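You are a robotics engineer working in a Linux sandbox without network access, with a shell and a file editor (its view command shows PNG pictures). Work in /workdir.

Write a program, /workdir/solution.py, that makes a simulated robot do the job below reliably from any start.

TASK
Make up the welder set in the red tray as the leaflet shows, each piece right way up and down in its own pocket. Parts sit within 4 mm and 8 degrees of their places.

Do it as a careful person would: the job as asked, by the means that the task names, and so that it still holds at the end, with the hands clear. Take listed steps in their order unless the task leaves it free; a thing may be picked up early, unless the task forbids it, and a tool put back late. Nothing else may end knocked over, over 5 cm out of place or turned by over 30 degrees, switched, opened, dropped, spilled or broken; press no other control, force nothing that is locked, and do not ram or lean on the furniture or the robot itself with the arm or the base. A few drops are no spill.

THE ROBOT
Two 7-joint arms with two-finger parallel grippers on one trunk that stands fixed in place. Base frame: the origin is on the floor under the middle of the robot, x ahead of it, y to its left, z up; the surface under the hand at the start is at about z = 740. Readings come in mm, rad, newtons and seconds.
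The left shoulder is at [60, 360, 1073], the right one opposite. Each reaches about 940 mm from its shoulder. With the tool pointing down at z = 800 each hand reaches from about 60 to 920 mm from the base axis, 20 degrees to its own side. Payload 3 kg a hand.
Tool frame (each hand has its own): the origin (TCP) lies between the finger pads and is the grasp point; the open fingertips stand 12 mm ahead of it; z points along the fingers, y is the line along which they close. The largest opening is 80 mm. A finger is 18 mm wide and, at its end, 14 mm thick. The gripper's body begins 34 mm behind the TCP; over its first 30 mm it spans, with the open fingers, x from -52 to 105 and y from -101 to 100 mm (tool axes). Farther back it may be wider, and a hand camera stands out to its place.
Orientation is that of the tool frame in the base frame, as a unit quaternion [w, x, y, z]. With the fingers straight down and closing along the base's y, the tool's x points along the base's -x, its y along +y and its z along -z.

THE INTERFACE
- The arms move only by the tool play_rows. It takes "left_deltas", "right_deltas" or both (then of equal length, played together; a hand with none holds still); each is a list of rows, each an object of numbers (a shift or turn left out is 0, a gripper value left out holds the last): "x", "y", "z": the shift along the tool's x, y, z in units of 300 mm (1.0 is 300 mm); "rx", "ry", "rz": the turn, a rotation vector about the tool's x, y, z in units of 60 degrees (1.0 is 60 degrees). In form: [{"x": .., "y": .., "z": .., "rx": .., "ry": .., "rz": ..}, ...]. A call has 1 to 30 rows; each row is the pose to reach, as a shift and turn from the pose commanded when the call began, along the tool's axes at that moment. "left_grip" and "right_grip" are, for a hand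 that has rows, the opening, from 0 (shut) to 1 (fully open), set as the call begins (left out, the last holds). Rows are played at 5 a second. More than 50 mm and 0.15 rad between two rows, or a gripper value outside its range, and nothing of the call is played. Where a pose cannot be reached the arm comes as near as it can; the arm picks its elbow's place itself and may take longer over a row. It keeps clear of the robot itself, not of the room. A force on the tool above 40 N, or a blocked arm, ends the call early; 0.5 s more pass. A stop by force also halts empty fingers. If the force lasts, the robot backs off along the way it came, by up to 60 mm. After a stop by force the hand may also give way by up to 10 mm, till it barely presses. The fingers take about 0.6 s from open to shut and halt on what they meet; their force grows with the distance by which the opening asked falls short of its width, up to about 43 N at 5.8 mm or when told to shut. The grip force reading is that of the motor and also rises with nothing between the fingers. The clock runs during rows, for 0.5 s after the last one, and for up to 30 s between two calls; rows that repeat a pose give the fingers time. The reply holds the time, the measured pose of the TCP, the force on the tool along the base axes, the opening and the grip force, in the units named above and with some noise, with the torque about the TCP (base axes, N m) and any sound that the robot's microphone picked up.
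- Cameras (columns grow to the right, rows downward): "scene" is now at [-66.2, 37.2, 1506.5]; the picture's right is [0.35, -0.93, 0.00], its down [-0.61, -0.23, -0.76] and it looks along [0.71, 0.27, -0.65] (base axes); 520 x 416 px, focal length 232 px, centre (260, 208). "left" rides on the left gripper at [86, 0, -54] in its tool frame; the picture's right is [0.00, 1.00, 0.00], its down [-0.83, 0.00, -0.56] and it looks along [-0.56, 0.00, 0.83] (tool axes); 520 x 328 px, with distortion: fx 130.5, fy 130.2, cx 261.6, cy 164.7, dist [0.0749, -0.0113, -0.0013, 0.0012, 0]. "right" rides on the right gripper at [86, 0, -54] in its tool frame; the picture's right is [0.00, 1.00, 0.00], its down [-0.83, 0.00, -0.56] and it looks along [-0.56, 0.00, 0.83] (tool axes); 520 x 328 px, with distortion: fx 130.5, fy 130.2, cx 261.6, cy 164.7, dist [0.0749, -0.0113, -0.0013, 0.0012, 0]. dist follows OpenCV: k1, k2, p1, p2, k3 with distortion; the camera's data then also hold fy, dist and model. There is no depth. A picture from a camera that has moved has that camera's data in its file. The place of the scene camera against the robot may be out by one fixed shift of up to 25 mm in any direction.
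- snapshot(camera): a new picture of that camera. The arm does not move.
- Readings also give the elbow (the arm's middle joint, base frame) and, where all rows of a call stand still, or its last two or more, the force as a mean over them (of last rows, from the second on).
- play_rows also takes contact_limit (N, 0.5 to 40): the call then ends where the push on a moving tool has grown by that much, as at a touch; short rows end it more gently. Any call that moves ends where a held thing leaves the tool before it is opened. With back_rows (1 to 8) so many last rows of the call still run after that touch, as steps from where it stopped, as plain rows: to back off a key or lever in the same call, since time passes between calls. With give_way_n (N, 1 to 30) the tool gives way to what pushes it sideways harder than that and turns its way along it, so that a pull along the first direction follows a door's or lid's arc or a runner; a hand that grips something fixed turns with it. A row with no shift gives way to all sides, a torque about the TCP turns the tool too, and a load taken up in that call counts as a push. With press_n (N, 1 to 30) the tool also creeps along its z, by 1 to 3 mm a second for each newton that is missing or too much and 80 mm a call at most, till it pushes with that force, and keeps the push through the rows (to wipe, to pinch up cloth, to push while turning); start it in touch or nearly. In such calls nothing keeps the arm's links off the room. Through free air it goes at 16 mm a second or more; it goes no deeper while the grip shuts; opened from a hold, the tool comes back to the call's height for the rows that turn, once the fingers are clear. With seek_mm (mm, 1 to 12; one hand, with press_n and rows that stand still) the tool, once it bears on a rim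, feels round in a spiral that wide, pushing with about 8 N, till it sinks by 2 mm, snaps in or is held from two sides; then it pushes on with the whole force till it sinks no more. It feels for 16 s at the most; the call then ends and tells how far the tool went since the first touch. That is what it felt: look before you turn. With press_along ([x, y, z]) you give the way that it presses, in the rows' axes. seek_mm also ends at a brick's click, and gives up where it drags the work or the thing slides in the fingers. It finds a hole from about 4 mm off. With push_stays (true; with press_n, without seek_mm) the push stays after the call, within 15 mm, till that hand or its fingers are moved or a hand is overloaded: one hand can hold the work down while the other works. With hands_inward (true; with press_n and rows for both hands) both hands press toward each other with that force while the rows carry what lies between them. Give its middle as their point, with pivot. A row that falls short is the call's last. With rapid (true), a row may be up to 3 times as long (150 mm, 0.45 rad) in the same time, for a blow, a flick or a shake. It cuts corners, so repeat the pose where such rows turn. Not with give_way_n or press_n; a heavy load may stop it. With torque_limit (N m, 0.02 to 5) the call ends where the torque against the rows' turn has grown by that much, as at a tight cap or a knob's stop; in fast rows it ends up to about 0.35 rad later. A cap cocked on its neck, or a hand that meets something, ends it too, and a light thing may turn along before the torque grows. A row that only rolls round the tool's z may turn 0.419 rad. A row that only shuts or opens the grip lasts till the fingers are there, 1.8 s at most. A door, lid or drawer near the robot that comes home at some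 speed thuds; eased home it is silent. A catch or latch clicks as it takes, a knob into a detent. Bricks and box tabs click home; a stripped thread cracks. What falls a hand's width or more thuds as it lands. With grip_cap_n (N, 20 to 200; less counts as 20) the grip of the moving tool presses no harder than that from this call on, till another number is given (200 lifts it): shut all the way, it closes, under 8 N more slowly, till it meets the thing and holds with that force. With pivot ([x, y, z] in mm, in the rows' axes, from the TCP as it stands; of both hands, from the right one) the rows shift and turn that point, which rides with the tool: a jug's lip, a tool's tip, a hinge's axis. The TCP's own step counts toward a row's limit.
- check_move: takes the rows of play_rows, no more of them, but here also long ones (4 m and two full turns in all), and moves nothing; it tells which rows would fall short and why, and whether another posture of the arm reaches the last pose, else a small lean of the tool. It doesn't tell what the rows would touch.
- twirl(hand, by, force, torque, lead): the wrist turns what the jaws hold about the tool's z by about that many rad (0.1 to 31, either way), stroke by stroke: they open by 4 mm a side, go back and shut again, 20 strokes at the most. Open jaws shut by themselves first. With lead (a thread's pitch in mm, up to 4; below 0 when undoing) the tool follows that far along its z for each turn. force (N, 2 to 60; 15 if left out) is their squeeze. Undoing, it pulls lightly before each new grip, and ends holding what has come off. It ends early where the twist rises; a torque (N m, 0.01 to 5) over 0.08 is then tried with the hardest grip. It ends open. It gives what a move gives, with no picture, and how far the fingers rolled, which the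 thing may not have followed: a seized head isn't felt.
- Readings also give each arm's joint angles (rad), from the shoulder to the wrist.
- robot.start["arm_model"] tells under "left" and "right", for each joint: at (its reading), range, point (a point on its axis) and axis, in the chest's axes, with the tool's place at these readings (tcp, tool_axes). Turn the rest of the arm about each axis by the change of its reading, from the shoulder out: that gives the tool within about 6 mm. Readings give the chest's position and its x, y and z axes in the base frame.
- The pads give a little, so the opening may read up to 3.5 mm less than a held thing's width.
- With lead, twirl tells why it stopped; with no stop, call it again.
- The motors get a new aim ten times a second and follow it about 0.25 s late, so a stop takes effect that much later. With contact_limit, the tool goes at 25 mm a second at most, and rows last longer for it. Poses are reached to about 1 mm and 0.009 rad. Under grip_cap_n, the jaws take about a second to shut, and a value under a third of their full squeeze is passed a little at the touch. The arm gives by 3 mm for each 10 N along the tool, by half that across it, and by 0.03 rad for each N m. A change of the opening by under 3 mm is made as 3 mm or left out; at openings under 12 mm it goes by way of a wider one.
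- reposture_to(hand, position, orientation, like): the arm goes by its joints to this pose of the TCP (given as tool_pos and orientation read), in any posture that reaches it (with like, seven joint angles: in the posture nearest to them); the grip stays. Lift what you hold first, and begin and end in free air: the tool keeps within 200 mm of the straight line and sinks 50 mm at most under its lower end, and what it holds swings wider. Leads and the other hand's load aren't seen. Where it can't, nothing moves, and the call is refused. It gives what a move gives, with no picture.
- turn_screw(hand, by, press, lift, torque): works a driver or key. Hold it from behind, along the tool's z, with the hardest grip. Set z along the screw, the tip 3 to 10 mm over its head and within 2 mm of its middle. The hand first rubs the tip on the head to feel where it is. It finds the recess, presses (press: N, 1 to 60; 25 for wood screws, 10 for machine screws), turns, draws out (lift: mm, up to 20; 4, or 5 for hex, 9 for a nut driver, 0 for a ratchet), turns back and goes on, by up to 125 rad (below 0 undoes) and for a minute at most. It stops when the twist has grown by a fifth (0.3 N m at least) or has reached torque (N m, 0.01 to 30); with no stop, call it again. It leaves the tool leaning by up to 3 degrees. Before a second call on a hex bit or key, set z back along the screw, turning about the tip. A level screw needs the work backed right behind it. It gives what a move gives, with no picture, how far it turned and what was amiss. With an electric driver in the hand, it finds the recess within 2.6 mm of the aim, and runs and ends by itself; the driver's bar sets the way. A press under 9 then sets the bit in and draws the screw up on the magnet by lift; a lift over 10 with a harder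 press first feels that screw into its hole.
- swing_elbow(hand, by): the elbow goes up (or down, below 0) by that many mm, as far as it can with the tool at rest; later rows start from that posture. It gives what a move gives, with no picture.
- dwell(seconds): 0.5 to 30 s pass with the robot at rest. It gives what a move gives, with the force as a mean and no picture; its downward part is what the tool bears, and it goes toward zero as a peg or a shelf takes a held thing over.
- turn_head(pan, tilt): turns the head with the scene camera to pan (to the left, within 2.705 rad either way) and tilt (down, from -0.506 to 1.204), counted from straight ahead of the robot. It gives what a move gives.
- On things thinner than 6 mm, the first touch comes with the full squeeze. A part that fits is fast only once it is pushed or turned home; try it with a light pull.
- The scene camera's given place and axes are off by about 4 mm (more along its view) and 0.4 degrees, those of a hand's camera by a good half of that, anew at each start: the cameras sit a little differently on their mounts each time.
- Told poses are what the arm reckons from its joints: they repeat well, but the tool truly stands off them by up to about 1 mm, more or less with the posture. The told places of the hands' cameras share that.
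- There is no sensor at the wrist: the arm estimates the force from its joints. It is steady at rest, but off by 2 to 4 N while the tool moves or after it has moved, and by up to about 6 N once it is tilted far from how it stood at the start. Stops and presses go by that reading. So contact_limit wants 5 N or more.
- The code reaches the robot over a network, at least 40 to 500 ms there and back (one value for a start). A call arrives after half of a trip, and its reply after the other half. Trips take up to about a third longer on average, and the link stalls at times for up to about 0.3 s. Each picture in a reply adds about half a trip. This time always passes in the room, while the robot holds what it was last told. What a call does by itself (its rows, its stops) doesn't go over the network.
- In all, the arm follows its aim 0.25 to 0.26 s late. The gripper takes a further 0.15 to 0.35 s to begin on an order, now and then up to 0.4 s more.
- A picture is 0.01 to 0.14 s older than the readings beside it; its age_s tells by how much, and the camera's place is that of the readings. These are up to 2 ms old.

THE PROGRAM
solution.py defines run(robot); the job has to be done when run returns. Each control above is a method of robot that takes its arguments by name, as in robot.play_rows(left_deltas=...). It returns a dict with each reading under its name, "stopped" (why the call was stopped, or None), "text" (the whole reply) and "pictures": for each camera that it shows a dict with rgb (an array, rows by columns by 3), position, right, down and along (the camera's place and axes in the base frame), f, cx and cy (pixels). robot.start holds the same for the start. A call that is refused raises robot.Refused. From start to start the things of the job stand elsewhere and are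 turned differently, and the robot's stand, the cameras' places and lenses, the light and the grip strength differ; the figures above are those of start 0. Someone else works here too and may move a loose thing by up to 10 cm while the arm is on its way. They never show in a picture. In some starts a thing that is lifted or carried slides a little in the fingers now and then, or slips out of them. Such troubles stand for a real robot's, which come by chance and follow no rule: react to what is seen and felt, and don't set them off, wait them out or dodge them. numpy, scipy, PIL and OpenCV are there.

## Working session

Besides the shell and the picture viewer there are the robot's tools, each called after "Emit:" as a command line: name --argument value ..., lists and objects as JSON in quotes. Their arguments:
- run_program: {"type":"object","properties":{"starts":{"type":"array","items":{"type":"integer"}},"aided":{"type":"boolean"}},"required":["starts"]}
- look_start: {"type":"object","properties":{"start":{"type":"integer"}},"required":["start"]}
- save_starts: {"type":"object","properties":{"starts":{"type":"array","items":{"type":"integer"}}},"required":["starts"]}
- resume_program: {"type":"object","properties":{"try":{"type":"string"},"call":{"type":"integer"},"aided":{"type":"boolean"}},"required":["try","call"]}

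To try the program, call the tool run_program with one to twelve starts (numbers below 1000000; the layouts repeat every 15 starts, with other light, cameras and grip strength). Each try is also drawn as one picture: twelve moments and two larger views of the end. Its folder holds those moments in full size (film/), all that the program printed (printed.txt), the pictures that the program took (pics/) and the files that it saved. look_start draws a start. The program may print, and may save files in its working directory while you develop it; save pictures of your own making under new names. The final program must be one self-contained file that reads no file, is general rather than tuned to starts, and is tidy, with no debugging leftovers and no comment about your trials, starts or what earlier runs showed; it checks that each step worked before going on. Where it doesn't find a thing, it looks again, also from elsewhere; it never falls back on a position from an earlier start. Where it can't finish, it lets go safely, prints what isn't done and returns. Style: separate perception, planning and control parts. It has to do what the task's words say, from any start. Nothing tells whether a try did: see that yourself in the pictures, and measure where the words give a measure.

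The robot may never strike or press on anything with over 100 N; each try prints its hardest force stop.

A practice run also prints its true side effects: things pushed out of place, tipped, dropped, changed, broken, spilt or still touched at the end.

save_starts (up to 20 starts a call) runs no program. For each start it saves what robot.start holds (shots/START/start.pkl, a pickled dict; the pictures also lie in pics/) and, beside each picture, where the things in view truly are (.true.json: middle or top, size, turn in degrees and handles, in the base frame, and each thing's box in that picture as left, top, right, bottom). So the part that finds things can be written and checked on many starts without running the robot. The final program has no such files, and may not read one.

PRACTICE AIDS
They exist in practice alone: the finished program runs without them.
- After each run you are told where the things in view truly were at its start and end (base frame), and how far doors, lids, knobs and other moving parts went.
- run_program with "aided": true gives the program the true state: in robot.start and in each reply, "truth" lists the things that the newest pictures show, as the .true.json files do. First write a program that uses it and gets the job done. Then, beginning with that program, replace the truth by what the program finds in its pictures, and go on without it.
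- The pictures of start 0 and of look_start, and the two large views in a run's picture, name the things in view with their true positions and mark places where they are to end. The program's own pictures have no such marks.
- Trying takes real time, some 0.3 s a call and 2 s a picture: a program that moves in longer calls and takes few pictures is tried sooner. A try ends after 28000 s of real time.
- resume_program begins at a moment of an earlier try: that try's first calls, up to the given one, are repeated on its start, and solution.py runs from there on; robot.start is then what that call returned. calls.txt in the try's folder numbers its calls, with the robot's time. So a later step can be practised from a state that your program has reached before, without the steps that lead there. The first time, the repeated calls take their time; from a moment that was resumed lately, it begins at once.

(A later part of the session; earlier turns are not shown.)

```bash
cd /workdir; ls; ls src dev; wc -l src/*.py; cat dev/build.sh
```

```text
__pycache__
dev
pics
runs
shots
solution.py
src
start0
v
dev:
ba_tray.py
base.py
base2.py
build.sh
cal.pkl
cam0.py
e1.py
e2.py
e3.py
e4.py
e5.py
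e6.py
e7.py
e8.py
ed.py
events.py
helderr.py
hook.py
inhand.py
layouts.py
lib.py
mk.py
mk.sh
mont.py
mount.py
pairs.pkl
pairs.py
seats.py
seeks.py
sf1.py
sf2.py
sf3.py
shapefit.py
slips.py
src_v1
survey.pkl
t_find.py
t_hand.py
t_lab.py
t_o.py
t_plan.py
t_slide.py
t_slide2.py
t_slide3.py
t_sp.py
t_w.py
tr.sh
world0.pkl
world1.pkl
world10.pkl
world11.pkl
world12.pkl
world13.pkl
world14.pkl
world2.pkl
world3.pkl
world4.pkl
world5.pkl
world6.pkl
world7.pkl
world8.pkl
world9.pkl

src:
00_geometry.py
10_set.py
20_view.py
25_find.py
27_check.py
30_plan.py
40_control.py
50_job.py
  111 src/00_geometry.py
  173 src/10_set.py
  290 src/20_view.py
  275 src/25_find.py
   91 src/27_check.py
  326 src/30_plan.py
  139 src/40_control.py
  317 src/50_job.py
 1722 total
#!/bin/bash
# dev/build.sh [extra files]: solution.py = all of src + extras (dev/hook.py for logging)
cd /workdir; cat src/*.py "$@" > solution.py; python3 -m py_compile solution.py && wc -l solution.py
```

```bash
cd /workdir; cat src/00_geometry.py src/10_set.py
```

```text
"""Makes up the welder set in its moulded tray, in the leaflet's order.

The left arm does the work, guided by its hand camera; the right arm stands aside.
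Lengths are in mm, angles in rad, and poses are 4 x 4 matrices in the base frame.

Parts of this file: geometry, the set, perception, planning, control, the job.
"""

from dataclasses import dataclass
from functools import cached_property, lru_cache
from itertools import count, product

import cv2
import numpy as np
from scipy import ndimage
from scipy.optimize import linear_sum_assignment
from scipy.spatial import ConvexHull
from scipy.spatial.transform import Rotation

# ======================================================================================
# Geometry
# ======================================================================================

DEG = np.pi / 180
TABLE_Z = 740.0


def shift(x=0.0, y=0.0, z=0.0):
    pose = np.eye(4)
    pose[:3, 3] = x, y, z
    return pose


def turn(x=0.0, y=0.0, z=0.0):
    """The turn by a rotation vector."""
    pose = np.eye(4)
    pose[:3, :3] = cv2.Rodrigues(np.array([x, y, z], float))[0]
    return pose


def step(twist):
    """The pose given by three shifts and a rotation vector."""
    return shift(*twist[:3]) @ turn(*twist[3:])


def posed(axes, positions):
    poses = np.tile(np.eye(4), positions.shape[:-1] + (1, 1))
    poses[..., :3, :3], poses[..., :3, 3] = axes, positions
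    return poses


def twist_of(pose):
    return np.r_[pose[:3, 3], Rotation.from_matrix(pose[:3, :3]).as_rotvec()]


def inverse(pose):
    return np.linalg.inv(pose)


def apply(pose, points):
    return np.asarray(points, float) @ pose[:3, :3].T + pose[:3, 3]


def on_table(x, y, yaw=0.0):
    return shift(x, y, TABLE_Z) @ turn(z=yaw)


def yaw_of(pose):
    return np.arctan2(pose[1, 0], pose[0, 0])


def tilt_of(pose):
    return np.arccos(np.clip(pose[2, 2], -1, 1))


def wrap(angle):
    return (angle + np.pi) % (2 * np.pi) - np.pi


def distance(a, b):
    return np.linalg.norm(a[:3, 3] - b[:3, 3])


def angle_between(a, b):
    return np.linalg.norm(twist_of(inverse(a) @ b)[3:])


def circle(radius, z, x=0.0, y=0.0, corners=32):
    angles = (np.arange(corners) + 0.5) * 2 * np.pi / corners
    return np.c_[x + radius * np.cos(angles), y + radius * np.sin(angles), np.full(corners, z)]


def lathe(*profile):
    """The corners of a convex turned body from its (radius, z) pairs."""
    return np.vstack([circle(radius, z) for radius, z in profile])


def box(xs, ys, zs):
    return np.array(list(product(xs, ys, zs)), float)


def pierce(body, origins, directions):
    """How far along each ray it enters a convex body; infinite where it passes by."""
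    planes = np.unique(ConvexHull(body).equations.round(6), axis=0)
    rates = directions @ planes[:, :3].T
    rates = np.where(abs(rates) < 1e-9, 1e-9, rates)
    crossings = -(origins @ planes[:, :3].T + planes[:, 3]) / rates
    entry = np.where(rates < 0, crossings, -np.inf).max(axis=1)
    return np.where(entry <= np.where(rates > 0, crossings, np.inf).min(axis=1), entry, np.inf)


# ======================================================================================
# The set: shapes of the tray, the pieces and the leaflet, and what goes where
# ======================================================================================

# Mixes of the white-balanced red, green and blue that rise on leaving a colour.
CONTRAST = {
    "dark": (1.0, 0.0, 0.0),
    "hole": (0.0, 1.0, 0.0),
    "red": (-1.0, 1.0, 0.0),
    "green": (1.0, -1.0, 0.0),
    "blue": (1.0, 0.0, -1.0),
    "yellow": (0.0, -1.0, 1.0),
    "light": (0.0, 0.0, -1.0),
    "paper": (1.5, 0.0, -1.5),
}


@dataclass(eq=False)
class Outline:
    """Convex bodies of one colour whose common silhouette shows as an edge.

    A mark is flat, faces along `facing` and shows from that side only.
    """
    colour: str
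    bodies: list
    facing: tuple = None


@dataclass(eq=False)
class Shape:
    """A rigid thing, its origin under its middle. The first outline is the main one."""
    outlines: list
    others: tuple = ()              # bodies that are not looked for
    period: float = 2 * np.pi       # the turn after which it looks the same; 0 if it is round

    @property
    def bodies(self):
        solid = [outline for outline in self.outlines if outline.facing is None]
        return [body for outline in solid for body in outline.bodies] + list(self.others)

    def bodies_at(self, pose):
        return [apply(pose, body) for body in self.bodies]


@dataclass(eq=False)
class Piece:
    name: str
    kind: str
    shape: Shape
    pocket: tuple       # its middle, in the tray's frame
    depth: float        # of the pocket
    width: float        # between the fingers, which close along its x
    grip: tuple         # the point between the pads
    bite: float         # how far the fingertips reach beyond that point
    top: float          # height of the faces that the pads hold
    leeway: float = 0   # how far along its y the grip may be moved
    ledge: float = 0    # height of a wider part that the fingertips have to stay above

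    @cached_property
    def corners(self):
        return np.vstack(self.shape.bodies)

    @cached_property
    def middle(self):
        return np.array([0, 0, self.shape.outlines[0].bodies[-1][:, 2].max() / 2])

    @cached_property
    def radius(self):
        return np.hypot(*self.corners.T[:2]).max()


UP = (0.0, 0.0, 1.0)
TRAY_TOP = 24.0
DIE_SIZES = {20: (-134, 28), 25: (-80, 30), 32: (-18, 33), 40: (52, 36)}


def socket_die(size):
    x, height = DIE_SIZES[size]
    radius = size / 2 + 6
    cup = lathe((radius - 0.4, 0), (radius, height - 1), (radius - 1, height))
    shape = Shape([Outline("dark", [cup]), Outline("dark", [circle(size / 2 + 1, height)], UP)],
                  period=0)
    return Piece(f"{size} mm socket die", "die", shape, (x, -27), 12, 2 * radius, (0, 0, 23), 8,
                 height)


def spigot_die(size):
    x, height = DIE_SIZES[size]
    radius, height = size / 2, height + 2
    flange = lathe((radius + 3, 0.3), (radius + 3, 8))
    plug = lathe((radius, 8), (radius - 0.4, height - 1), (radius - 1.2, height))
    shape = Shape([Outline("dark", [flange, plug]), Outline("dark", [circle(6.7, height)], UP)],
                  period=0)
    return Piece(f"{size} mm spigot die", "die", shape, (x, -87), 10, size, (0, 0, 22), 8, height,
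                 ledge=11.5)


def tape_measure():
    case = lathe((24.7, 0), (26, 2), (26, 20), (25.3, 22))
    shape = Shape([Outline("blue", [case]), Outline("light", [circle(10.3, 22)], UP)], period=0)
    return Piece("tape measure", "tape", shape, (-108, 28), 10, 52, (0, 0, 18), 7, 21)


def wax_marker():
    section = circle(8 / np.cos(np.pi / 8), 0, corners=8)

    def length(*profile):
        return np.array([(x * scale, y, z * scale + 8) for x, z, _ in section
                         for y, scale in profile])

    ends = [length((end * 9.3, 1), (end * 47.3, 1), (end * 49, 0.8)) for end in (-1, 1)]
    shape = Shape([Outline("yellow", ends)], (length((-8, 0.9), (8, 0.9)),), np.pi)
    return Piece("wax marker", "marker", shape, (149, -62), 7, 16, (0, 0, 10), 3.5, 11.3, 30)


def welder_stand():
    horns = [np.array([(side * x, end * y, z) for y in (45.5, 48)
                       for x, z in ((5.6, 22), (19.7, 22), (19.6, 38), (14.2, 38))])
             for side, end in product((-1, 1), repeat=2)]
    trough = box((-19.8, 19.8), (-48, 48), (0, 22.4))
    shape = Shape([Outline("dark", [trough] + horns)], period=np.pi)
    return Piece("welder stand", "stand", shape, (112, -62), 14, 40, (0, 0, 22), 7, 22, 28)


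def pipe_welder():
    housing = np.array([(x, y, z) for z in (0.3, 42)
                        for x, y in ((-52.6, -45.7), (-5.5, -46.6), (-5.5, 51.9), (-52.6, 49.5))])
    foot = box((-55.7, -46.5), (-51.9, 0.4), (0.3, 42))
    handle = np.array([(x, y + 24.8, z + 21)
                       for radius, x in ((17.3, -6), (17.3, 108), (13.8, 116.4), (7.8, 120.4))
                       for y, z, _ in circle(radius, 0, corners=16)])
    blade = np.array([(x, 24.6 + side * y, z) for z in (12, 30) for side in (-1, 1)
                      for x, y in ((-144.6, 10), (-142.6, 14.6), (-138, 16.5), (-73, 18.4))])
    screws = [circle(3.7, 42, x, y, 12) for x, y in ((-26, 46.1), (-40.2, -39.9), (-11.2, -40.8))]
    bores = [circle(4, 30, x, 24.6, 12) for x in (-128.8, -102.9)]
    dial = circle(11.6, 43.1, -25.7, -3.6)
    knob = box((-29.5, -22), (-14, 7), (43, 56))
    collar = box((-73, -52), (3, 46), (3, 39))
    grille = box((-61, -55), (-50, 0), (0, 39))
    cord = box((8, 135), (-47, -12), (0, 25))
    lead = box((121, 144.5), (-30, 29), (10, 26))
    shape = Shape([Outline("green", [housing, foot, handle]), Outline("light", [blade]),
                   Outline("hole", screws + bores + [dial], UP)],
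                  (knob, collar, grille, cord, lead))
    return Piece("pipe welder", "welder", shape, (0.7, 59.1), 16, 58.5, (-34, -13, 37.5), 8, 42)


PIECES = ([socket_die(size) for size in DIE_SIZES] + [spigot_die(size) for size in DIE_SIZES]
          + [tape_measure(), wax_marker(), welder_stand(), pipe_welder()])


def moulded_tray():
    slab = np.vstack([circle(6, z, x, y, 12)
                      for x, y, z in product((-159, 159), (-119, 119), (0, TRAY_TOP))])
    wells = [circle(np.hypot(*piece.shape.bodies[0].T[:2]).max() + 0.8, TRAY_TOP, *piece.pocket)
             for piece in PIECES if piece.kind in ("die", "tape")]
    slots = [box(xs, ys, (TRAY_TOP,)) for xs, ys in (
        ((91.2, 132.8), (-110.7, -13.3)), ((139.9, 158.1), (-111.9, -12.1)),
        ((-145.0, -60.0), (64.4, 103.6)), ((-74.5, -2.9), (57.7, 112.0)),
        ((-66.5, -2.9), (6.2, 70.0)), ((-10.0, 146.4), (10.6, 103.2)))]
    return Shape([Outline("red", [slab]), Outline("dark", wells + slots, UP)])


TRAY = moulded_tray()
LEAFLET = Shape([Outline("paper", [np.array([(x, y, z) for x in (-210, 210)
                                             for y, z in ((-96, 0), (57, 265), (96, 0))])])])


def seat(piece, tray):
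    """The pose of a piece that is down in its pocket."""
    return tray @ shift(*piece.pocket, TRAY_TOP - piece.depth)
```

```bash
cd /workdir; cat src/20_view.py
```

```text
# ======================================================================================
# Perception, 1: pictures, and fitting a shape's edges to them
# ======================================================================================

COLOURS = ("paper", "table", "red", "green", "blue", "yellow", "dark")


def told_pose(picture):
    axes = np.array([picture[axis] for axis in ("right", "down", "along")], float).T
    return posed(Rotation.from_matrix(axes).as_matrix(), np.array(picture["position"]))


class Camera:
    """What is learnt about the hand camera while the program runs."""

    def __init__(self, mount):
        self.mount = mount              # its told pose in the tool's frame
        self.correction = np.eye(4)     # from its told pose to its true one
        self.slack = 6.0                # how far that may still be out
        self.table_colour = np.ones(3)


@lru_cache(maxsize=2)
def pixel_rays(rows, columns, focal, centre, distortion):
    """The direction in the camera's axes along which each pixel looks."""
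    pixels = np.mgrid[:columns, :rows].T.reshape(-1, 1, 2).astype(float)
    matrix = np.array([(focal[0], 0, centre[0]), (0, focal[1], centre[1]), (0, 0, 1)])
    flat = cv2.undistortPoints(pixels, matrix, np.array(distortion)).reshape(rows, columns, 2)
    return np.dstack([flat, np.ones((rows, columns))]).astype(np.float32)


class View:
    """One picture of the hand camera, with the pose and opening of the hand."""

    def __init__(self, picture, camera, opening):
        self.camera, self.opening = camera, opening
        self.rgb = cv2.GaussianBlur(np.asarray(picture["rgb"], np.float32), (0, 0), 0.6)
        self.focal = (picture["f"], picture.get("fy", picture["f"]))
        self.centre = (picture["cx"] - 0.5, picture["cy"] - 0.5)
        self.distortion = tuple(picture.get("dist", np.zeros(5)))
        self.told = told_pose(picture)
        self.tool = self.told @ inverse(camera.mount)

    @property
    def pose(self):
        return self.told @ self.camera.correction

    @property
    def rays(self):
        return pixel_rays(*self.rgb.shape[:2], self.focal, self.centre, self.distortion)

    @cached_property
    def clear(self):
        """The pixels that are off the picture's border and do not show the gripper."""
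        mount = self.camera.mount @ self.camera.correction
        rays = self.rays @ mount[:3, :3].T
        slopes = rays[..., 1:] / np.minimum(rays[..., :1], -1e-3)
        margin = 1.5 + self.camera.slack
        hidden = np.zeros(rays.shape[:2], bool)
        for x in (9.0, 3.0, -3.0, -9.0):
            y, z = np.moveaxis(mount[1:3, 3] + slopes * (x - mount[0, 3]), -1, 0)
            outward = abs(y) - self.opening / 2
            thickness = 14 + 12 * np.clip((-z - 4) / 17, 0, 1)
            hidden |= (z < 11 + margin) & (outward > -margin) & (outward < thickness + margin)
            hidden |= z < -32 + margin
        return np.pad(~hidden[4:-4, 4:-4], 4)

    @cached_property
    def labels(self):
        """For each pixel the number of its colour in COLOURS, or -1 where it is not clear."""
        red, green, blue = np.moveaxis((self.rgb + 2) / self.camera.table_colour, -1, 0)
        tests = {
            "red": red > 1.6 * green,
            "green": (green > 1.8 * red) & (green > 1.2 * blue),
            "blue": (blue > 2.4 * red) & (blue > 0.5),
            "yellow": (green > 1.7 * blue) & (green > 0.5),
            "dark": (green < 0.33) | ((green < 0.85) & (blue > 1.17 * red)),
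            "table": (abs(np.log(blue / red) - 0.02) < 0.24) & (abs(np.log(green / red)) < 0.16),
        }
        labels = np.select(list(tests.values()), [COLOURS.index(name) for name in tests], 0)
        return np.where(self.clear, labels, -1).astype(np.int8)

    @cached_property
    def bare(self):
        """The pixels that surely show the table."""
        return ndimage.binary_erosion(self.labels == COLOURS.index("table"), np.ones((3, 3)))

    def forget_masks(self):
        for name in ("clear", "labels", "bare"):
            self.__dict__.pop(name, None)

    def project(self, points):
        """Pixels of points; those far outside the lens's field land outside the picture."""
        local = apply(inverse(self.pose), points)
        x, y = (local[:, :2] / np.maximum(local[:, 2:], 1e-3)).T
        k1, k2, p1, p2, k3 = self.distortion
        r2 = np.minimum(x * x + y * y, 5.0)
        gain = 1 + r2 * (k1 + r2 * (k2 + r2 * k3))
        bent = np.c_[x * gain + 2 * p1 * x * y + p2 * (r2 + 2 * x * x),
                     y * gain + 2 * p2 * x * y + p1 * (r2 + 2 * y * y)]
        return np.where(r2[:, None] < 5.0, bent * self.focal + self.centre, -1e3)

    def read(self, image, points):
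        """An image's values at the pixels nearest to points."""
        last = np.array(image.shape[1::-1]) - 1
        columns, rows = np.clip(self.project(points) + 0.5, 0, last).astype(int).T
        return image[rows, columns]

    def colours(self, pixels):
        """White-balanced colours at pixels; the table is about (1, 1, 1)."""
        rows, columns = pixels[..., 1], pixels[..., 0]
        planes = [ndimage.map_coordinates(self.rgb[..., k], [rows, columns], order=1,
                                          mode="nearest") for k in range(3)]
        return np.stack(planes, -1) / self.camera.table_colour

    def sees(self, points, covers=(), backdrops=True):
        """Which points are in the picture, clear of the gripper and of the given bodies.

        Bodies behind the points count too, unless `backdrops` is false.
        """
        seen = self.read(self.clear, points)
        for body in covers:
            if seen.any() and bounds_meet(self, points, body):
                hidden = self.overlaps(points, body, 1.5)
                seen &= ~(hidden & (backdrops | (self.ranges(points) > self.ranges(body).min())))
        return seen

    def ranges(self, points):
        return np.linalg.norm(points - self.pose[:3, 3], axis=1)

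    def flatten(self, points):
        """Central projection onto a level plane, where silhouettes are easy to find."""
        rays = points - self.pose[:3, 3]
        drop = np.maximum(-rays[:, 2:], 5.0)
        return rays[:, :2] / drop, drop[:, 0]

    def silhouette(self, body):
        """Indices of a convex body's corners along its silhouette, anticlockwise from above."""
        return cv2.convexHull(self.flatten(body)[0].astype(np.float32), returnPoints=False)[:, 0]

    def overlaps(self, points, body, margin):
        """Which points lie within the margin of a convex body's silhouette."""
        corners = self.flatten(body)[0][self.silhouette(body)]
        sides = np.roll(corners, -1, axis=0) - corners
        normals = sides[:, ::-1] * (1, -1) / (np.linalg.norm(sides, axis=1)[:, None] + 1e-12)
        flat, drop = self.flatten(points)
        beyond = flat @ normals.T - np.sum(corners * normals, axis=1)
        return beyond.max(axis=1, initial=-np.inf) * drop < margin


@dataclass
class Edges:
    """Edge measurements along a shape's outline."""
    points: np.ndarray      # on the shape
    slopes: np.ndarray      # pixels that the edge moves outward for each mm a point moves
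    misses: np.ndarray      # pixels that the picture's edge lies further out
    found: np.ndarray       # whether the picture has an edge there at all


def outline_points(view, outline, pose):
    """Points along an outline's silhouette, and the direction it runs in at each."""
    bodies = [apply(pose, body) for body in outline.bodies]
    eye = view.pose[:3, 3]
    points, tangents = [], []
    for body in bodies:
        corners = body[view.silhouette(body)]
        sides = np.roll(corners, -1, axis=0) - corners
        marks = np.r_[0, np.cumsum(np.linalg.norm(np.cross(sides, eye - corners), axis=1)
                                   / np.sum((eye - corners) ** 2, axis=1))] * view.focal[0]
        count = int(np.clip(marks[-1] / 2.0, 10, 250))
        places = (np.arange(count) + 0.5) * marks[-1] / count
        side = np.searchsorted(marks, places) - 1
        share = (places - marks[side]) / (marks[side + 1] - marks[side])
        along = corners[side] + sides[side] * share[:, None]
        keep = np.ones(count, bool)
        for other in bodies:
            if other is not body and bounds_meet(view, body, other):
                keep &= ~view.overlaps(along, other, 0.5)
        if outline.facing is not None:
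            sight = eye - along
            keep &= sight @ (pose[:3, :3] @ outline.facing) > 0.3 * np.linalg.norm(sight, axis=1)
        points.append(along[keep])
        tangents.append(sides[side][keep])
    tangents = np.vstack(tangents)
    return np.vstack(points), tangents / np.linalg.norm(tangents, axis=1)[:, None]


def bounds_meet(view, a, b):
    a, b = view.flatten(a)[0], view.flatten(b)[0]
    return np.all(a.min(axis=0) <= b.max(axis=0)) and np.all(b.min(axis=0) <= a.max(axis=0))


def measure_edges(view, shape, pose, reach, covers=(), floor=-np.inf):
    """Looks for each outline of a shape within `reach` pixels of where the pose puts it."""
    places = np.arange(-reach - 0.5, reach + 0.51, 0.5)
    offsets = places[1:-1]
    parts = []
    for outline in shape.outlines:
        points, tangents = outline_points(view, outline, pose)
        seen = view.sees(points, covers, outline.facing is None) & (points[:, 2] > floor)
        for body in shape.others:
            seen[seen] = ~view.overlaps(points[seen], apply(pose, body), 0.0)
        points, tangents = points[seen], tangents[seen]
        pixels = view.project(points)
        jacobian = np.stack([view.project(points + 0.01 * axis) - pixels
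                             for axis in np.eye(3)], axis=2) / 0.01
        along = np.einsum("nij,nj->ni", jacobian, tangents)
        normals = along[:, ::-1] * (-1, 1) / (np.linalg.norm(along, axis=1)[:, None] + 1e-12)
        profiles = view.colours(pixels[:, None] + normals[:, None] * places[:, None])
        profiles = profiles @ CONTRAST[outline.colour]
        rise = profiles[:, 2:] - profiles[:, :-2]
        peaks = (rise[:, 1:-1] >= rise[:, :-2]) & (rise[:, 1:-1] > rise[:, 2:])
        merit = peaks * rise[:, 1:-1] * np.exp(-0.5 * (offsets[1:-1] / reach) ** 2)
        best = merit.argmax(axis=1) + 1
        before, peak, after = (rise[np.arange(len(best)), best + k] for k in (-1, 0, 1))
        fine = np.clip(0.25 * (after - before) / np.maximum(2 * peak - before - after, 1e-6),
                       -0.25, 0.25)
        parts.append((points, np.einsum("ni,nij->nj", normals, jacobian), offsets[best] + fine,
                      merit.max(axis=1) > 0.035))
    return Edges(*(np.concatenate(column) for column in zip(*parts)))


def edge_equations(edges, frame):
    """How each edge moves when its point moves by a twist in the axes of a frame."""
    levers = edges.points - frame[:3, 3]
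    return np.c_[edges.slopes @ frame[:3, :3], np.cross(levers, edges.slopes) @ frame[:3, :3]]


def solve_robustly(equations, misses, spread, offset, scale):
    """The step that best closes the misses, with outliers played down and a prior."""
    change = np.zeros(len(spread))
    prior = 1 / np.maximum(spread, 1e-7) ** 2
    for _ in range(5):
        weights = 1 / (1 + ((misses - equations @ change) / scale) ** 2)
        weighted = equations.T * weights
        change = np.linalg.solve(weighted @ equations + np.diag(prior),
                                 weighted @ misses - prior * offset)
    return change


@dataclass
class Fit:
    pose: np.ndarray
    score: float        # the share of the outline in view that has an edge right on it
    count: int          # of outline points in view


LYING_FLAT = np.array([30, 30, 0, 0, 0, 0.5])


def fit_shape(shape, views, pose, spread=LYING_FLAT, reach=6.0, frame=None, covers=(),
              floor=-np.inf):
    """Moves a shape, by twists in the axes of `frame`, until its edges meet the pictures'.

    `spread` tells how far each of the six may go; the frame is level and at the shape
    unless given.
    """
    frame = shift(*pose[:3, 3]) if frame is None else frame
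    twist, fitted = np.zeros(6), pose
    for span in np.geomspace(reach, 2.0, 3).round().tolist() + [2.0, 2.0]:
        edges = [measure_edges(view, shape, fitted, span, covers, floor) for view in views]
        moved = shift(*frame[:3, :3] @ twist[:3]) @ frame
        equations = np.vstack([edge_equations(e, moved)[e.found] for e in edges])
        misses = np.concatenate([e.misses[e.found] for e in edges])
        change = solve_robustly(equations, misses, spread, twist, span / 5)
        twist += change
        fitted = frame @ step(twist) @ inverse(frame) @ pose
    count = sum(len(e.found) for e in edges)
    score = np.sum(np.exp(-0.5 * ((misses - equations @ change) / 0.6) ** 2)) / max(count, 1)
    return Fit(fitted, score, count)


def calibrate(camera, views, tray, covers=()):
    """Finds the camera's true place on the hand from views of the tray; gives the tray's pose."""
    spread = np.array([5, 5, 5, 0.01, 0.01, 0.01, 30, 30, 1.0, 0, 0, 0.5])
    for span in (5.0, 3.0, 2.0, 2.0):
        edges = [measure_edges(view, TRAY, tray, span, covers) for view in views]
        equations = np.vstack([np.c_[-edge_equations(e, view.pose), edge_equations(e, tray)][e.found]
                               for e, view in zip(edges, views)])
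        misses = np.concatenate([e.misses[e.found] for e in edges])
        offset = np.r_[twist_of(camera.correction), 0, 0, tray[2, 3] - TABLE_Z, 0, 0, 0]
        change = solve_robustly(equations, misses, spread, offset, span / 5)
        camera.correction = camera.correction @ step(change[:6])
        tray = tray @ step(change[6:])
    camera.slack = 1.0
    for view in views:
        view.forget_masks()
    return tray
```

```bash
cd /workdir; cat src/25_find.py src/27_check.py
```

```text
# ======================================================================================
# Perception, 2: finding things, and mapping what else stands on the table
# ======================================================================================

CELL = 3.0
GRID_ORIGIN = np.array([150.0, -330.0])
GRID_SHAPE = (300, 490)
GRID = GRID_ORIGIN + CELL * np.stack(np.indices(GRID_SHAPE), -1)
TALLEST = 280.0


def cells_of(points):
    """Indices into the table's grid."""
    cells = np.clip((points[:, :2] - GRID_ORIGIN) / CELL + 0.5, 0, np.array(GRID_SHAPE) - 1)
    return tuple(cells.astype(int).T)


def footprint(bodies, origin=GRID_ORIGIN, size=GRID_SHAPE):
    """The cells under convex bodies."""
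    mask = np.zeros(size, np.uint8)
    for body in bodies:
        corners = ((body[:, :2] - origin) / CELL * 16)[:, ::-1].round().astype(np.int32)
        cv2.fillConvexPoly(mask, cv2.convexHull(corners), 1, shift=4)
    return mask > 0


def widen(mask, by):
    return cv2.distanceTransform(np.uint8(~mask), cv2.DIST_L2, 5) * CELL <= by


def table_colour(views):
    """The commonest colour in front of the arm."""
    points = np.array([(x, y, TABLE_Z) for x in range(300, 760, 10) for y in range(0, 900, 10)])
    return np.median(np.vstack([view.read(view.rgb, points[view.sees(points)])
                                for view in views]), axis=0)


def evidence(views, colour, z):
    """For each cell, how well the views agree (up to 1) that there is this colour at height z.

    It is negative where they see through to the table or the tray.
    """
    points = np.c_[GRID.reshape(-1, 2), np.full(GRID[..., 0].size, z)]
    labels = np.array([view.read(view.labels, points) for view in views])
    wanted = labels == COLOURS.index(colour)
    through = labels == COLOURS.index("table")
    if colour not in ("red", "paper"):
        through |= labels == COLOURS.index("red")
    votes = (wanted.sum(0) - 1.5 * through.sum(0)) / np.maximum((labels >= 0).sum(0), 1)
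    return np.clip(votes, -0.5, 1).reshape(GRID_SHAPE).astype(np.float32)


def candidates(shape, votes, rest, count):
    """The poses at which a shape's footprint best matches the evidence, best first.

    `rest` gives the shape's height and the way up that it lies.
    """
    bodies = [apply(rest, body) for body in shape.outlines[0].bodies]
    radius = np.hypot(*np.vstack(bodies).T[:2]).max()
    half = int(radius / CELL) + 6
    period = shape.period if abs(rest[2, 2]) > 0.9 else 2 * np.pi
    peaks = []
    for yaw in np.linspace(0, period, int(period * radius / 9) + 1, endpoint=False):
        inside = footprint([apply(turn(z=yaw), body) for body in bodies], -half * CELL,
                           (2 * half + 1,) * 2)
        ring = widen(inside, 13) & ~widen(inside, 3)
        match = (cv2.filter2D(votes, -1, np.float32(inside / inside.sum()))
                 - cv2.filter2D(votes.clip(0), -1, np.float32(ring / ring.sum())))
        match = cv2.GaussianBlur(match, (0, 0), 1.0)
        tops = np.argwhere((match == cv2.dilate(match, np.ones((7, 7)))) & (match > 0.1))
        peaks += [(match[i, j], shift(*GRID[i, j]) @ turn(z=yaw) @ rest) for i, j in tops]
    poses = []
    for _, pose in sorted(peaks, key=lambda peak: -peak[0]):
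        if all(distance(pose, other) > max(radius / 2, 24) or angle_between(pose, other) > 0.7
               for other in poses):
            poses.append(pose)
            if len(poses) == count:
                break
    return poses


def nearest_views(views, pose, count=4):
    point = pose[None, :3, 3]
    showing = [view for view in views if view.sees(point)[0]] or views
    return sorted(showing, key=lambda view: distance(view.pose, pose))[:count]


class World:
    """What is known about the table and the things on it."""

    def __init__(self):
        self.tray = None
        self.leaflet = None
        self.loose = {}         # the pose of each piece that is found but not in its pocket
        self.lost = {}          # where each piece that has gone astray was last
        self.seated = []
        self.failed_grasps = []
        self.clutter = np.zeros(GRID_SHAPE, np.float32)     # heights of all else
        self.front_edge = GRID_ORIGIN[0]

    @property
    def table(self):
        return self.tray[2, 3]

    def enter(self, piece, pose):
        self.lost.pop(piece, None)
        self.loose[piece] = pose
        self.clutter[widen(footprint(piece.shape.bodies_at(pose)), 15)] = 0

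    def lose(self, piece, near):
        self.loose.pop(piece, None)
        self.seated = [other for other in self.seated if other is not piece]
        self.lost[piece] = np.array(near[:3])

    def block(self, bodies, height):
        """Notes that something unknown stands under these bodies."""
        self.clutter = np.maximum(self.clutter, np.float32(height * widen(footprint(bodies), 25)))

    def tick_off(self, piece):
        self.loose.pop(piece, None)
        self.lost.pop(piece, None)
        self.seated.append(piece)

    def bodies(self, but=None):
        """Those of the leaflet and of the pieces, but for one."""
        poses = {piece: seat(piece, self.tray) for piece in self.seated} | self.loose
        bodies = [] if self.leaflet is None else LEAFLET.bodies_at(self.leaflet)
        return bodies + [body for piece, pose in poses.items() if piece is not but
                         for body in piece.shape.bodies_at(pose)]


def find_tray(views, table, least_score):
    poses = candidates(TRAY, evidence(views, "red", table + 20), shift(z=table), 4)
    fits = [fit_shape(TRAY, nearest_views(views, pose, 6), pose) for pose in poses]
    fits = [fit for fit in fits if fit.score > least_score]
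    return max(fits, key=lambda fit: fit.score).pose if fits else None


def find_leaflet(views, tray):
    """The leaflet stands behind the tray and faces the robot."""
    votes = evidence(views, "paper", TABLE_Z + 12)
    votes[np.linalg.norm(GRID - tray[:2, 3], axis=-1) > 560] = -0.5
    poses = candidates(LEAFLET, votes, shift(z=tray[2, 3]), 6)
    poses = [pose if pose[:2, 1] @ pose[:2, 3] > 0 else pose @ turn(z=np.pi) for pose in poses]
    fits = [fit_shape(LEAFLET, nearest_views(views, pose, 6), pose, reach=8) for pose in poses]
    fits = [fit for fit in fits if fit.score > 0.25 and fit.count > 200]
    return max(fits, key=lambda fit: fit.score).pose if fits else None


TUMBLED = np.array([30, 30, 8, 0.3, 0.3, 0.5])


def rests(piece, tumbled):
    """The ways in which a piece may lie on a level face."""
    turns = [np.eye(4)]
    if tumbled and piece.kind != "marker":
        turns += [turn(y=np.pi / 2), turn(y=np.pi)]
    return [shift(*-apply(way, piece.middle)[:2], -apply(way, piece.corners)[:, 2].min()) @ way
            for way in turns]


def stands_flat(pose):
    return tilt_of(pose) < 1e-4


def levelled(piece, pose, table):
    """The pose without its tilt if the piece is nearly level, and on a face that it is near."""
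    if piece.kind == "marker" or not piece.shape.period:
        axis = pose[:3, 1] if piece.kind == "marker" else np.cross(UP, pose[:3, 2])
        pose = spun(piece, pose, axis)
    if abs(pose[2, 2]) < np.cos(max(2.5 / piece.radius, 2 * DEG)):
        return pose
    rest = rests(piece, True)[0 if pose[2, 2] > 0 else -1]
    x, y, z = apply(pose, piece.middle) - apply(rest, piece.middle)
    z = table if z < table + 4 else table + TRAY_TOP if abs(z - table - TRAY_TOP) < 3.5 else z
    return shift(x, y, z) @ turn(z=yaw_of(pose @ inverse(rest))) @ rest


def spun(piece, pose, axis):
    """The pose, turned about the piece's own axis of symmetry so that its y is along `axis`."""
    if np.linalg.norm(axis) < 1e-6:
        return pose
    y = axis / np.linalg.norm(axis)
    z = pose[:3, 2] if piece.kind != "marker" else UP - y * y[2]
    z = z / np.linalg.norm(z)
    result = shift(*apply(pose, piece.middle))
    result[:3, :3] = np.c_[np.cross(y, z), y, z]
    return result @ shift(*-piece.middle)


def sightings(world, views, pieces, tumbled):
    """For each of some pieces of one kind, its fits wherever something might be that piece."""
    covers = world.bodies()
    tray = footprint(TRAY.bodies_at(world.tray))
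    levels = {world.table: ~tray}
    if tumbled:
        levels = {world.table: ~tray | widen(~tray, 9), world.table + TRAY_TOP: widen(tray, 9)}
    height = np.mean([piece.middle[2] for piece in pieces])
    fits = {piece: [] for piece in pieces}
    for level, region in levels.items():
        votes = evidence(views, pieces[0].shape.outlines[0].colour, level + height)
        surrounded = ~widen(~widen(votes < -0.4, 75), 72)
        votes[~region | ~surrounded | footprint(covers)] = -0.5
        for piece in pieces:
            for way, rest in enumerate(rests(piece, tumbled)):
                for pose in candidates(piece.shape, votes, shift(z=level) @ rest, 2 * len(pieces) + 3):
                    fit = fit_shape(piece.shape, nearest_views(views, pose), pose,
                                    TUMBLED if tumbled else LYING_FLAT,
                                    frame=shift(*apply(pose, piece.middle)), covers=covers,
                                    floor=level - 1 if level > world.table else -np.inf)
                    fit.score *= min(1, fit.count / 40) * (0.85 if way else 1)
                    if tumbled and world.clutter[cells_of(fit.pose[None, :3, 3])][0] > 0:
                        fit.score -= 0.15
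                    fits[piece].append(fit)
    return fits


def find_pieces(world, views, pieces, tumbled=False):
    """Enters those of the pieces that the views show; each thing seen is one piece at most."""
    for kind in ("welder", "tape", "marker", "stand", "die"):
        group = [piece for piece in pieces if piece.kind == kind and piece not in world.loose]
        if not group:
            continue
        spots, best = [], {}
        for row, (piece, fits) in enumerate(sightings(world, views, group, tumbled).items()):
            for fit in sorted(fits, key=lambda fit: -fit.score):
                middle = apply(fit.pose, piece.middle)
                if all(np.linalg.norm(middle - spot) > 22 for spot in spots):
                    spots.append(middle)
                column = np.linalg.norm(np.array(spots) - middle, axis=1).argmin()
                best.setdefault((row, column), fit)
        scores = np.zeros((len(group), len(spots)))
        for index, fit in best.items():
            scores[index] = max(fit.score - 0.42, 0)
        for row, column in zip(*linear_sum_assignment(-scores)):
            if scores[row, column] > 0:
                world.enter(group[row], levelled(group[row], best[row, column].pose, world.table))


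def shadow(view, points, z):
    """Where the lines of sight through points meet the level z."""
    eye = view.pose[:3, 3]
    return eye[:2] + view.flatten(points)[0] * (eye[2] - z)


def map_clutter(world, views):
    """Enters the heights at which no view sees through, away from the known things.

    Such a place counts if it is joined to the table or hides bare table from two views.
    """
    def solid(cells, height):
        points = np.c_[GRID[cells], np.full(cells.sum(), world.table + height)]
        found = cells.copy()
        found[cells] = ~np.any([view.read(view.bare, points) for view in views], axis=0)
        return found

    known = world.bodies() + TRAY.bodies_at(world.tray)
    unknown = ~widen(footprint(known), 15)
    standing = solid(unknown, 3)
    in_sight = [~widen(footprint([shadow(view, body, world.table) for body in known]) | standing, 9)
                for view in views]
    heights = np.zeros(GRID_SHAPE, np.float32)
    for height in np.r_[3:40:4, 40:TALLEST:12]:
        cells = solid(unknown if height < 70 else standing, height)
        standing &= cells
        points = np.c_[GRID[cells], np.full(cells.sum(), world.table + height)]
        witnesses = np.sum([view.sees(points) & bare[cells_of(shadow(view, points, world.table))]
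                            for view, bare in zip(views, in_sight)], axis=0)
        cells[cells] = witnesses >= 2
        heights[cells | standing] = height + (4 if height < 40 else 12)
    edge = np.argmax((heights == 0).mean(axis=1) > 0.4)
    heights[:edge + 8] = 0
    world.clutter, world.front_edge = ndimage.grey_opening(heights, (2, 2)), GRID[edge, 0, 0]


# ======================================================================================
# Perception, 3: close looks that check a step
# ======================================================================================

def refit(view, piece, pose, covers, reach=8.0):
    """Fits a piece that rests as before, but may have been pushed along."""
    turns = bool(piece.shape.period or abs(pose[2, 2]) < 0.99)
    return fit_shape(piece.shape, [view], pose, LYING_FLAT * (1, 1, 1, 1, 1, turns), reach,
                     shift(*apply(pose, piece.middle)), covers)


def identify(world, view, piece):
    """The loose piece that fits best where this one is thought to be, and its fit."""
    pose, covers = world.loose[piece], world.bodies(piece)
    fits = {other: refit(view, other, pose, covers) for other in world.loose
            if other is piece or (other.kind == piece.kind and stands_flat(pose))}
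    return max(fits.items(), key=lambda item: item[1].score + 0.15 * (item[0] is piece))


def has_gone(view, piece, pose):
    """Whether the view shows bare table where a piece should be."""
    cores = [0.6 * body[::2] + 0.4 * body.mean(axis=0) for body in piece.shape.outlines[0].bodies]
    points = apply(pose, np.vstack(cores))
    points = points[view.sees(points) & (view.ranges(points) < 330)]
    return len(points) > 5 and view.read(view.bare, points).mean() > 0.45


def notice_changes(world, views):
    for piece, pose in list(world.loose.items()):
        if any(has_gone(view, piece, pose) for view in views):
            world.lose(piece, pose[:3, 3])


def follow_tray(world, views, covers=()):
    """Finds where the tray has slid or been moved to; tells whether the views showed it."""
    fit = fit_shape(TRAY, views, world.tray, reach=4.0, covers=world.bodies() + list(covers))
    if fit.count < 100:
        return False
    pose = fit.pose if fit.score > 0.33 else find_tray(views, world.table, 0.33)
    if pose is not None:
        world.tray = pose
    return pose is not None


def is_seated(world, views, piece):
    """Whether the views show a piece level and right down in its pocket."""
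    pose = seat(piece, world.tray)
    fits = [fit_shape(piece.shape, views, way, np.array([0.3, 0.3, 8, 0.05, 0.05, 0.003]), 4.0,
                      covers=world.bodies(piece), floor=world.table + TRAY_TOP + 1)
            for way in (pose, shift(z=piece.depth / 2) @ pose)]
    fit = max(fits, key=lambda fit: fit.score)
    errors = apply(fit.pose, piece.corners) - apply(pose, piece.corners)
    return (fit.score > 0.35 and np.linalg.norm(errors.mean(axis=0)) < 3.2
            and errors[:, 2].max() < max(4.5, 0.45 * piece.depth))


def surface_points(view, piece, held):
    """The points of a held piece that the view shows, in the tool's frame."""
    bodies = [apply(held, body) for body in piece.shape.outlines[0].bodies]
    mask = np.zeros(view.clear.shape, np.uint8)
    for body in bodies:
        pixels = view.project(apply(view.tool, body)).round().astype(np.int32)
        cv2.fillConvexPoly(mask, cv2.convexHull(pixels[pixels[:, 0] > -999]), 1)
    eye = inverse(view.tool) @ view.pose
    rays = view.rays[ndimage.binary_erosion(mask & view.clear)] @ eye[:3, :3].T
    rays = rays[::len(rays) // 1200 + 1]
    depths = np.min([pierce(body, eye[None, :3, 3], rays) for body in bodies], axis=0)
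    return eye[:3, 3] + (rays * depths[:, None])[np.isfinite(depths)]


def texture(view, piece, point_sets):
    """The fine pattern of light and dark at each set of points, as a unit vector."""
    image = np.float32(view.rgb / view.camera.table_colour @ CONTRAST[piece.shape.outlines[0].colour])
    relief = np.tanh((image - cv2.GaussianBlur(image, (0, 0), 2.0)) / 0.05)
    pixels = np.float32([view.project(points) for points in point_sets])
    values = cv2.remap(relief, pixels, None, cv2.INTER_LINEAR)
    values -= values.mean(axis=1, keepdims=True)
    return values / (np.linalg.norm(values, axis=1, keepdims=True) + 1e-9)


def slide_between(before, after, piece, held):
    """How a held piece has sunk and swung between the pads, in the tool's frame; None if not."""
    points = surface_points(before, piece, held)
    pattern = texture(before, piece, [apply(before.tool, points)])[0]
    sags, swings = np.array(list(product(np.arange(0, 15, 0.5), np.arange(-24, 25, 2) * DEG))).T
    slides = [shift(*-sag * after.tool[2, :3]) @ turn(y=swing) for sag, swing in zip(sags, swings)]
    matches = texture(after, piece, [apply(after.tool @ way, points) for way in slides]) @ pattern
    best = np.argmax(matches - 0.1 * (sags > 1) - 0.13 * (swings != 0) - 0.2 * abs(swings))
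    return slides[best] if sags[best] > 1 or swings[best] else None
```

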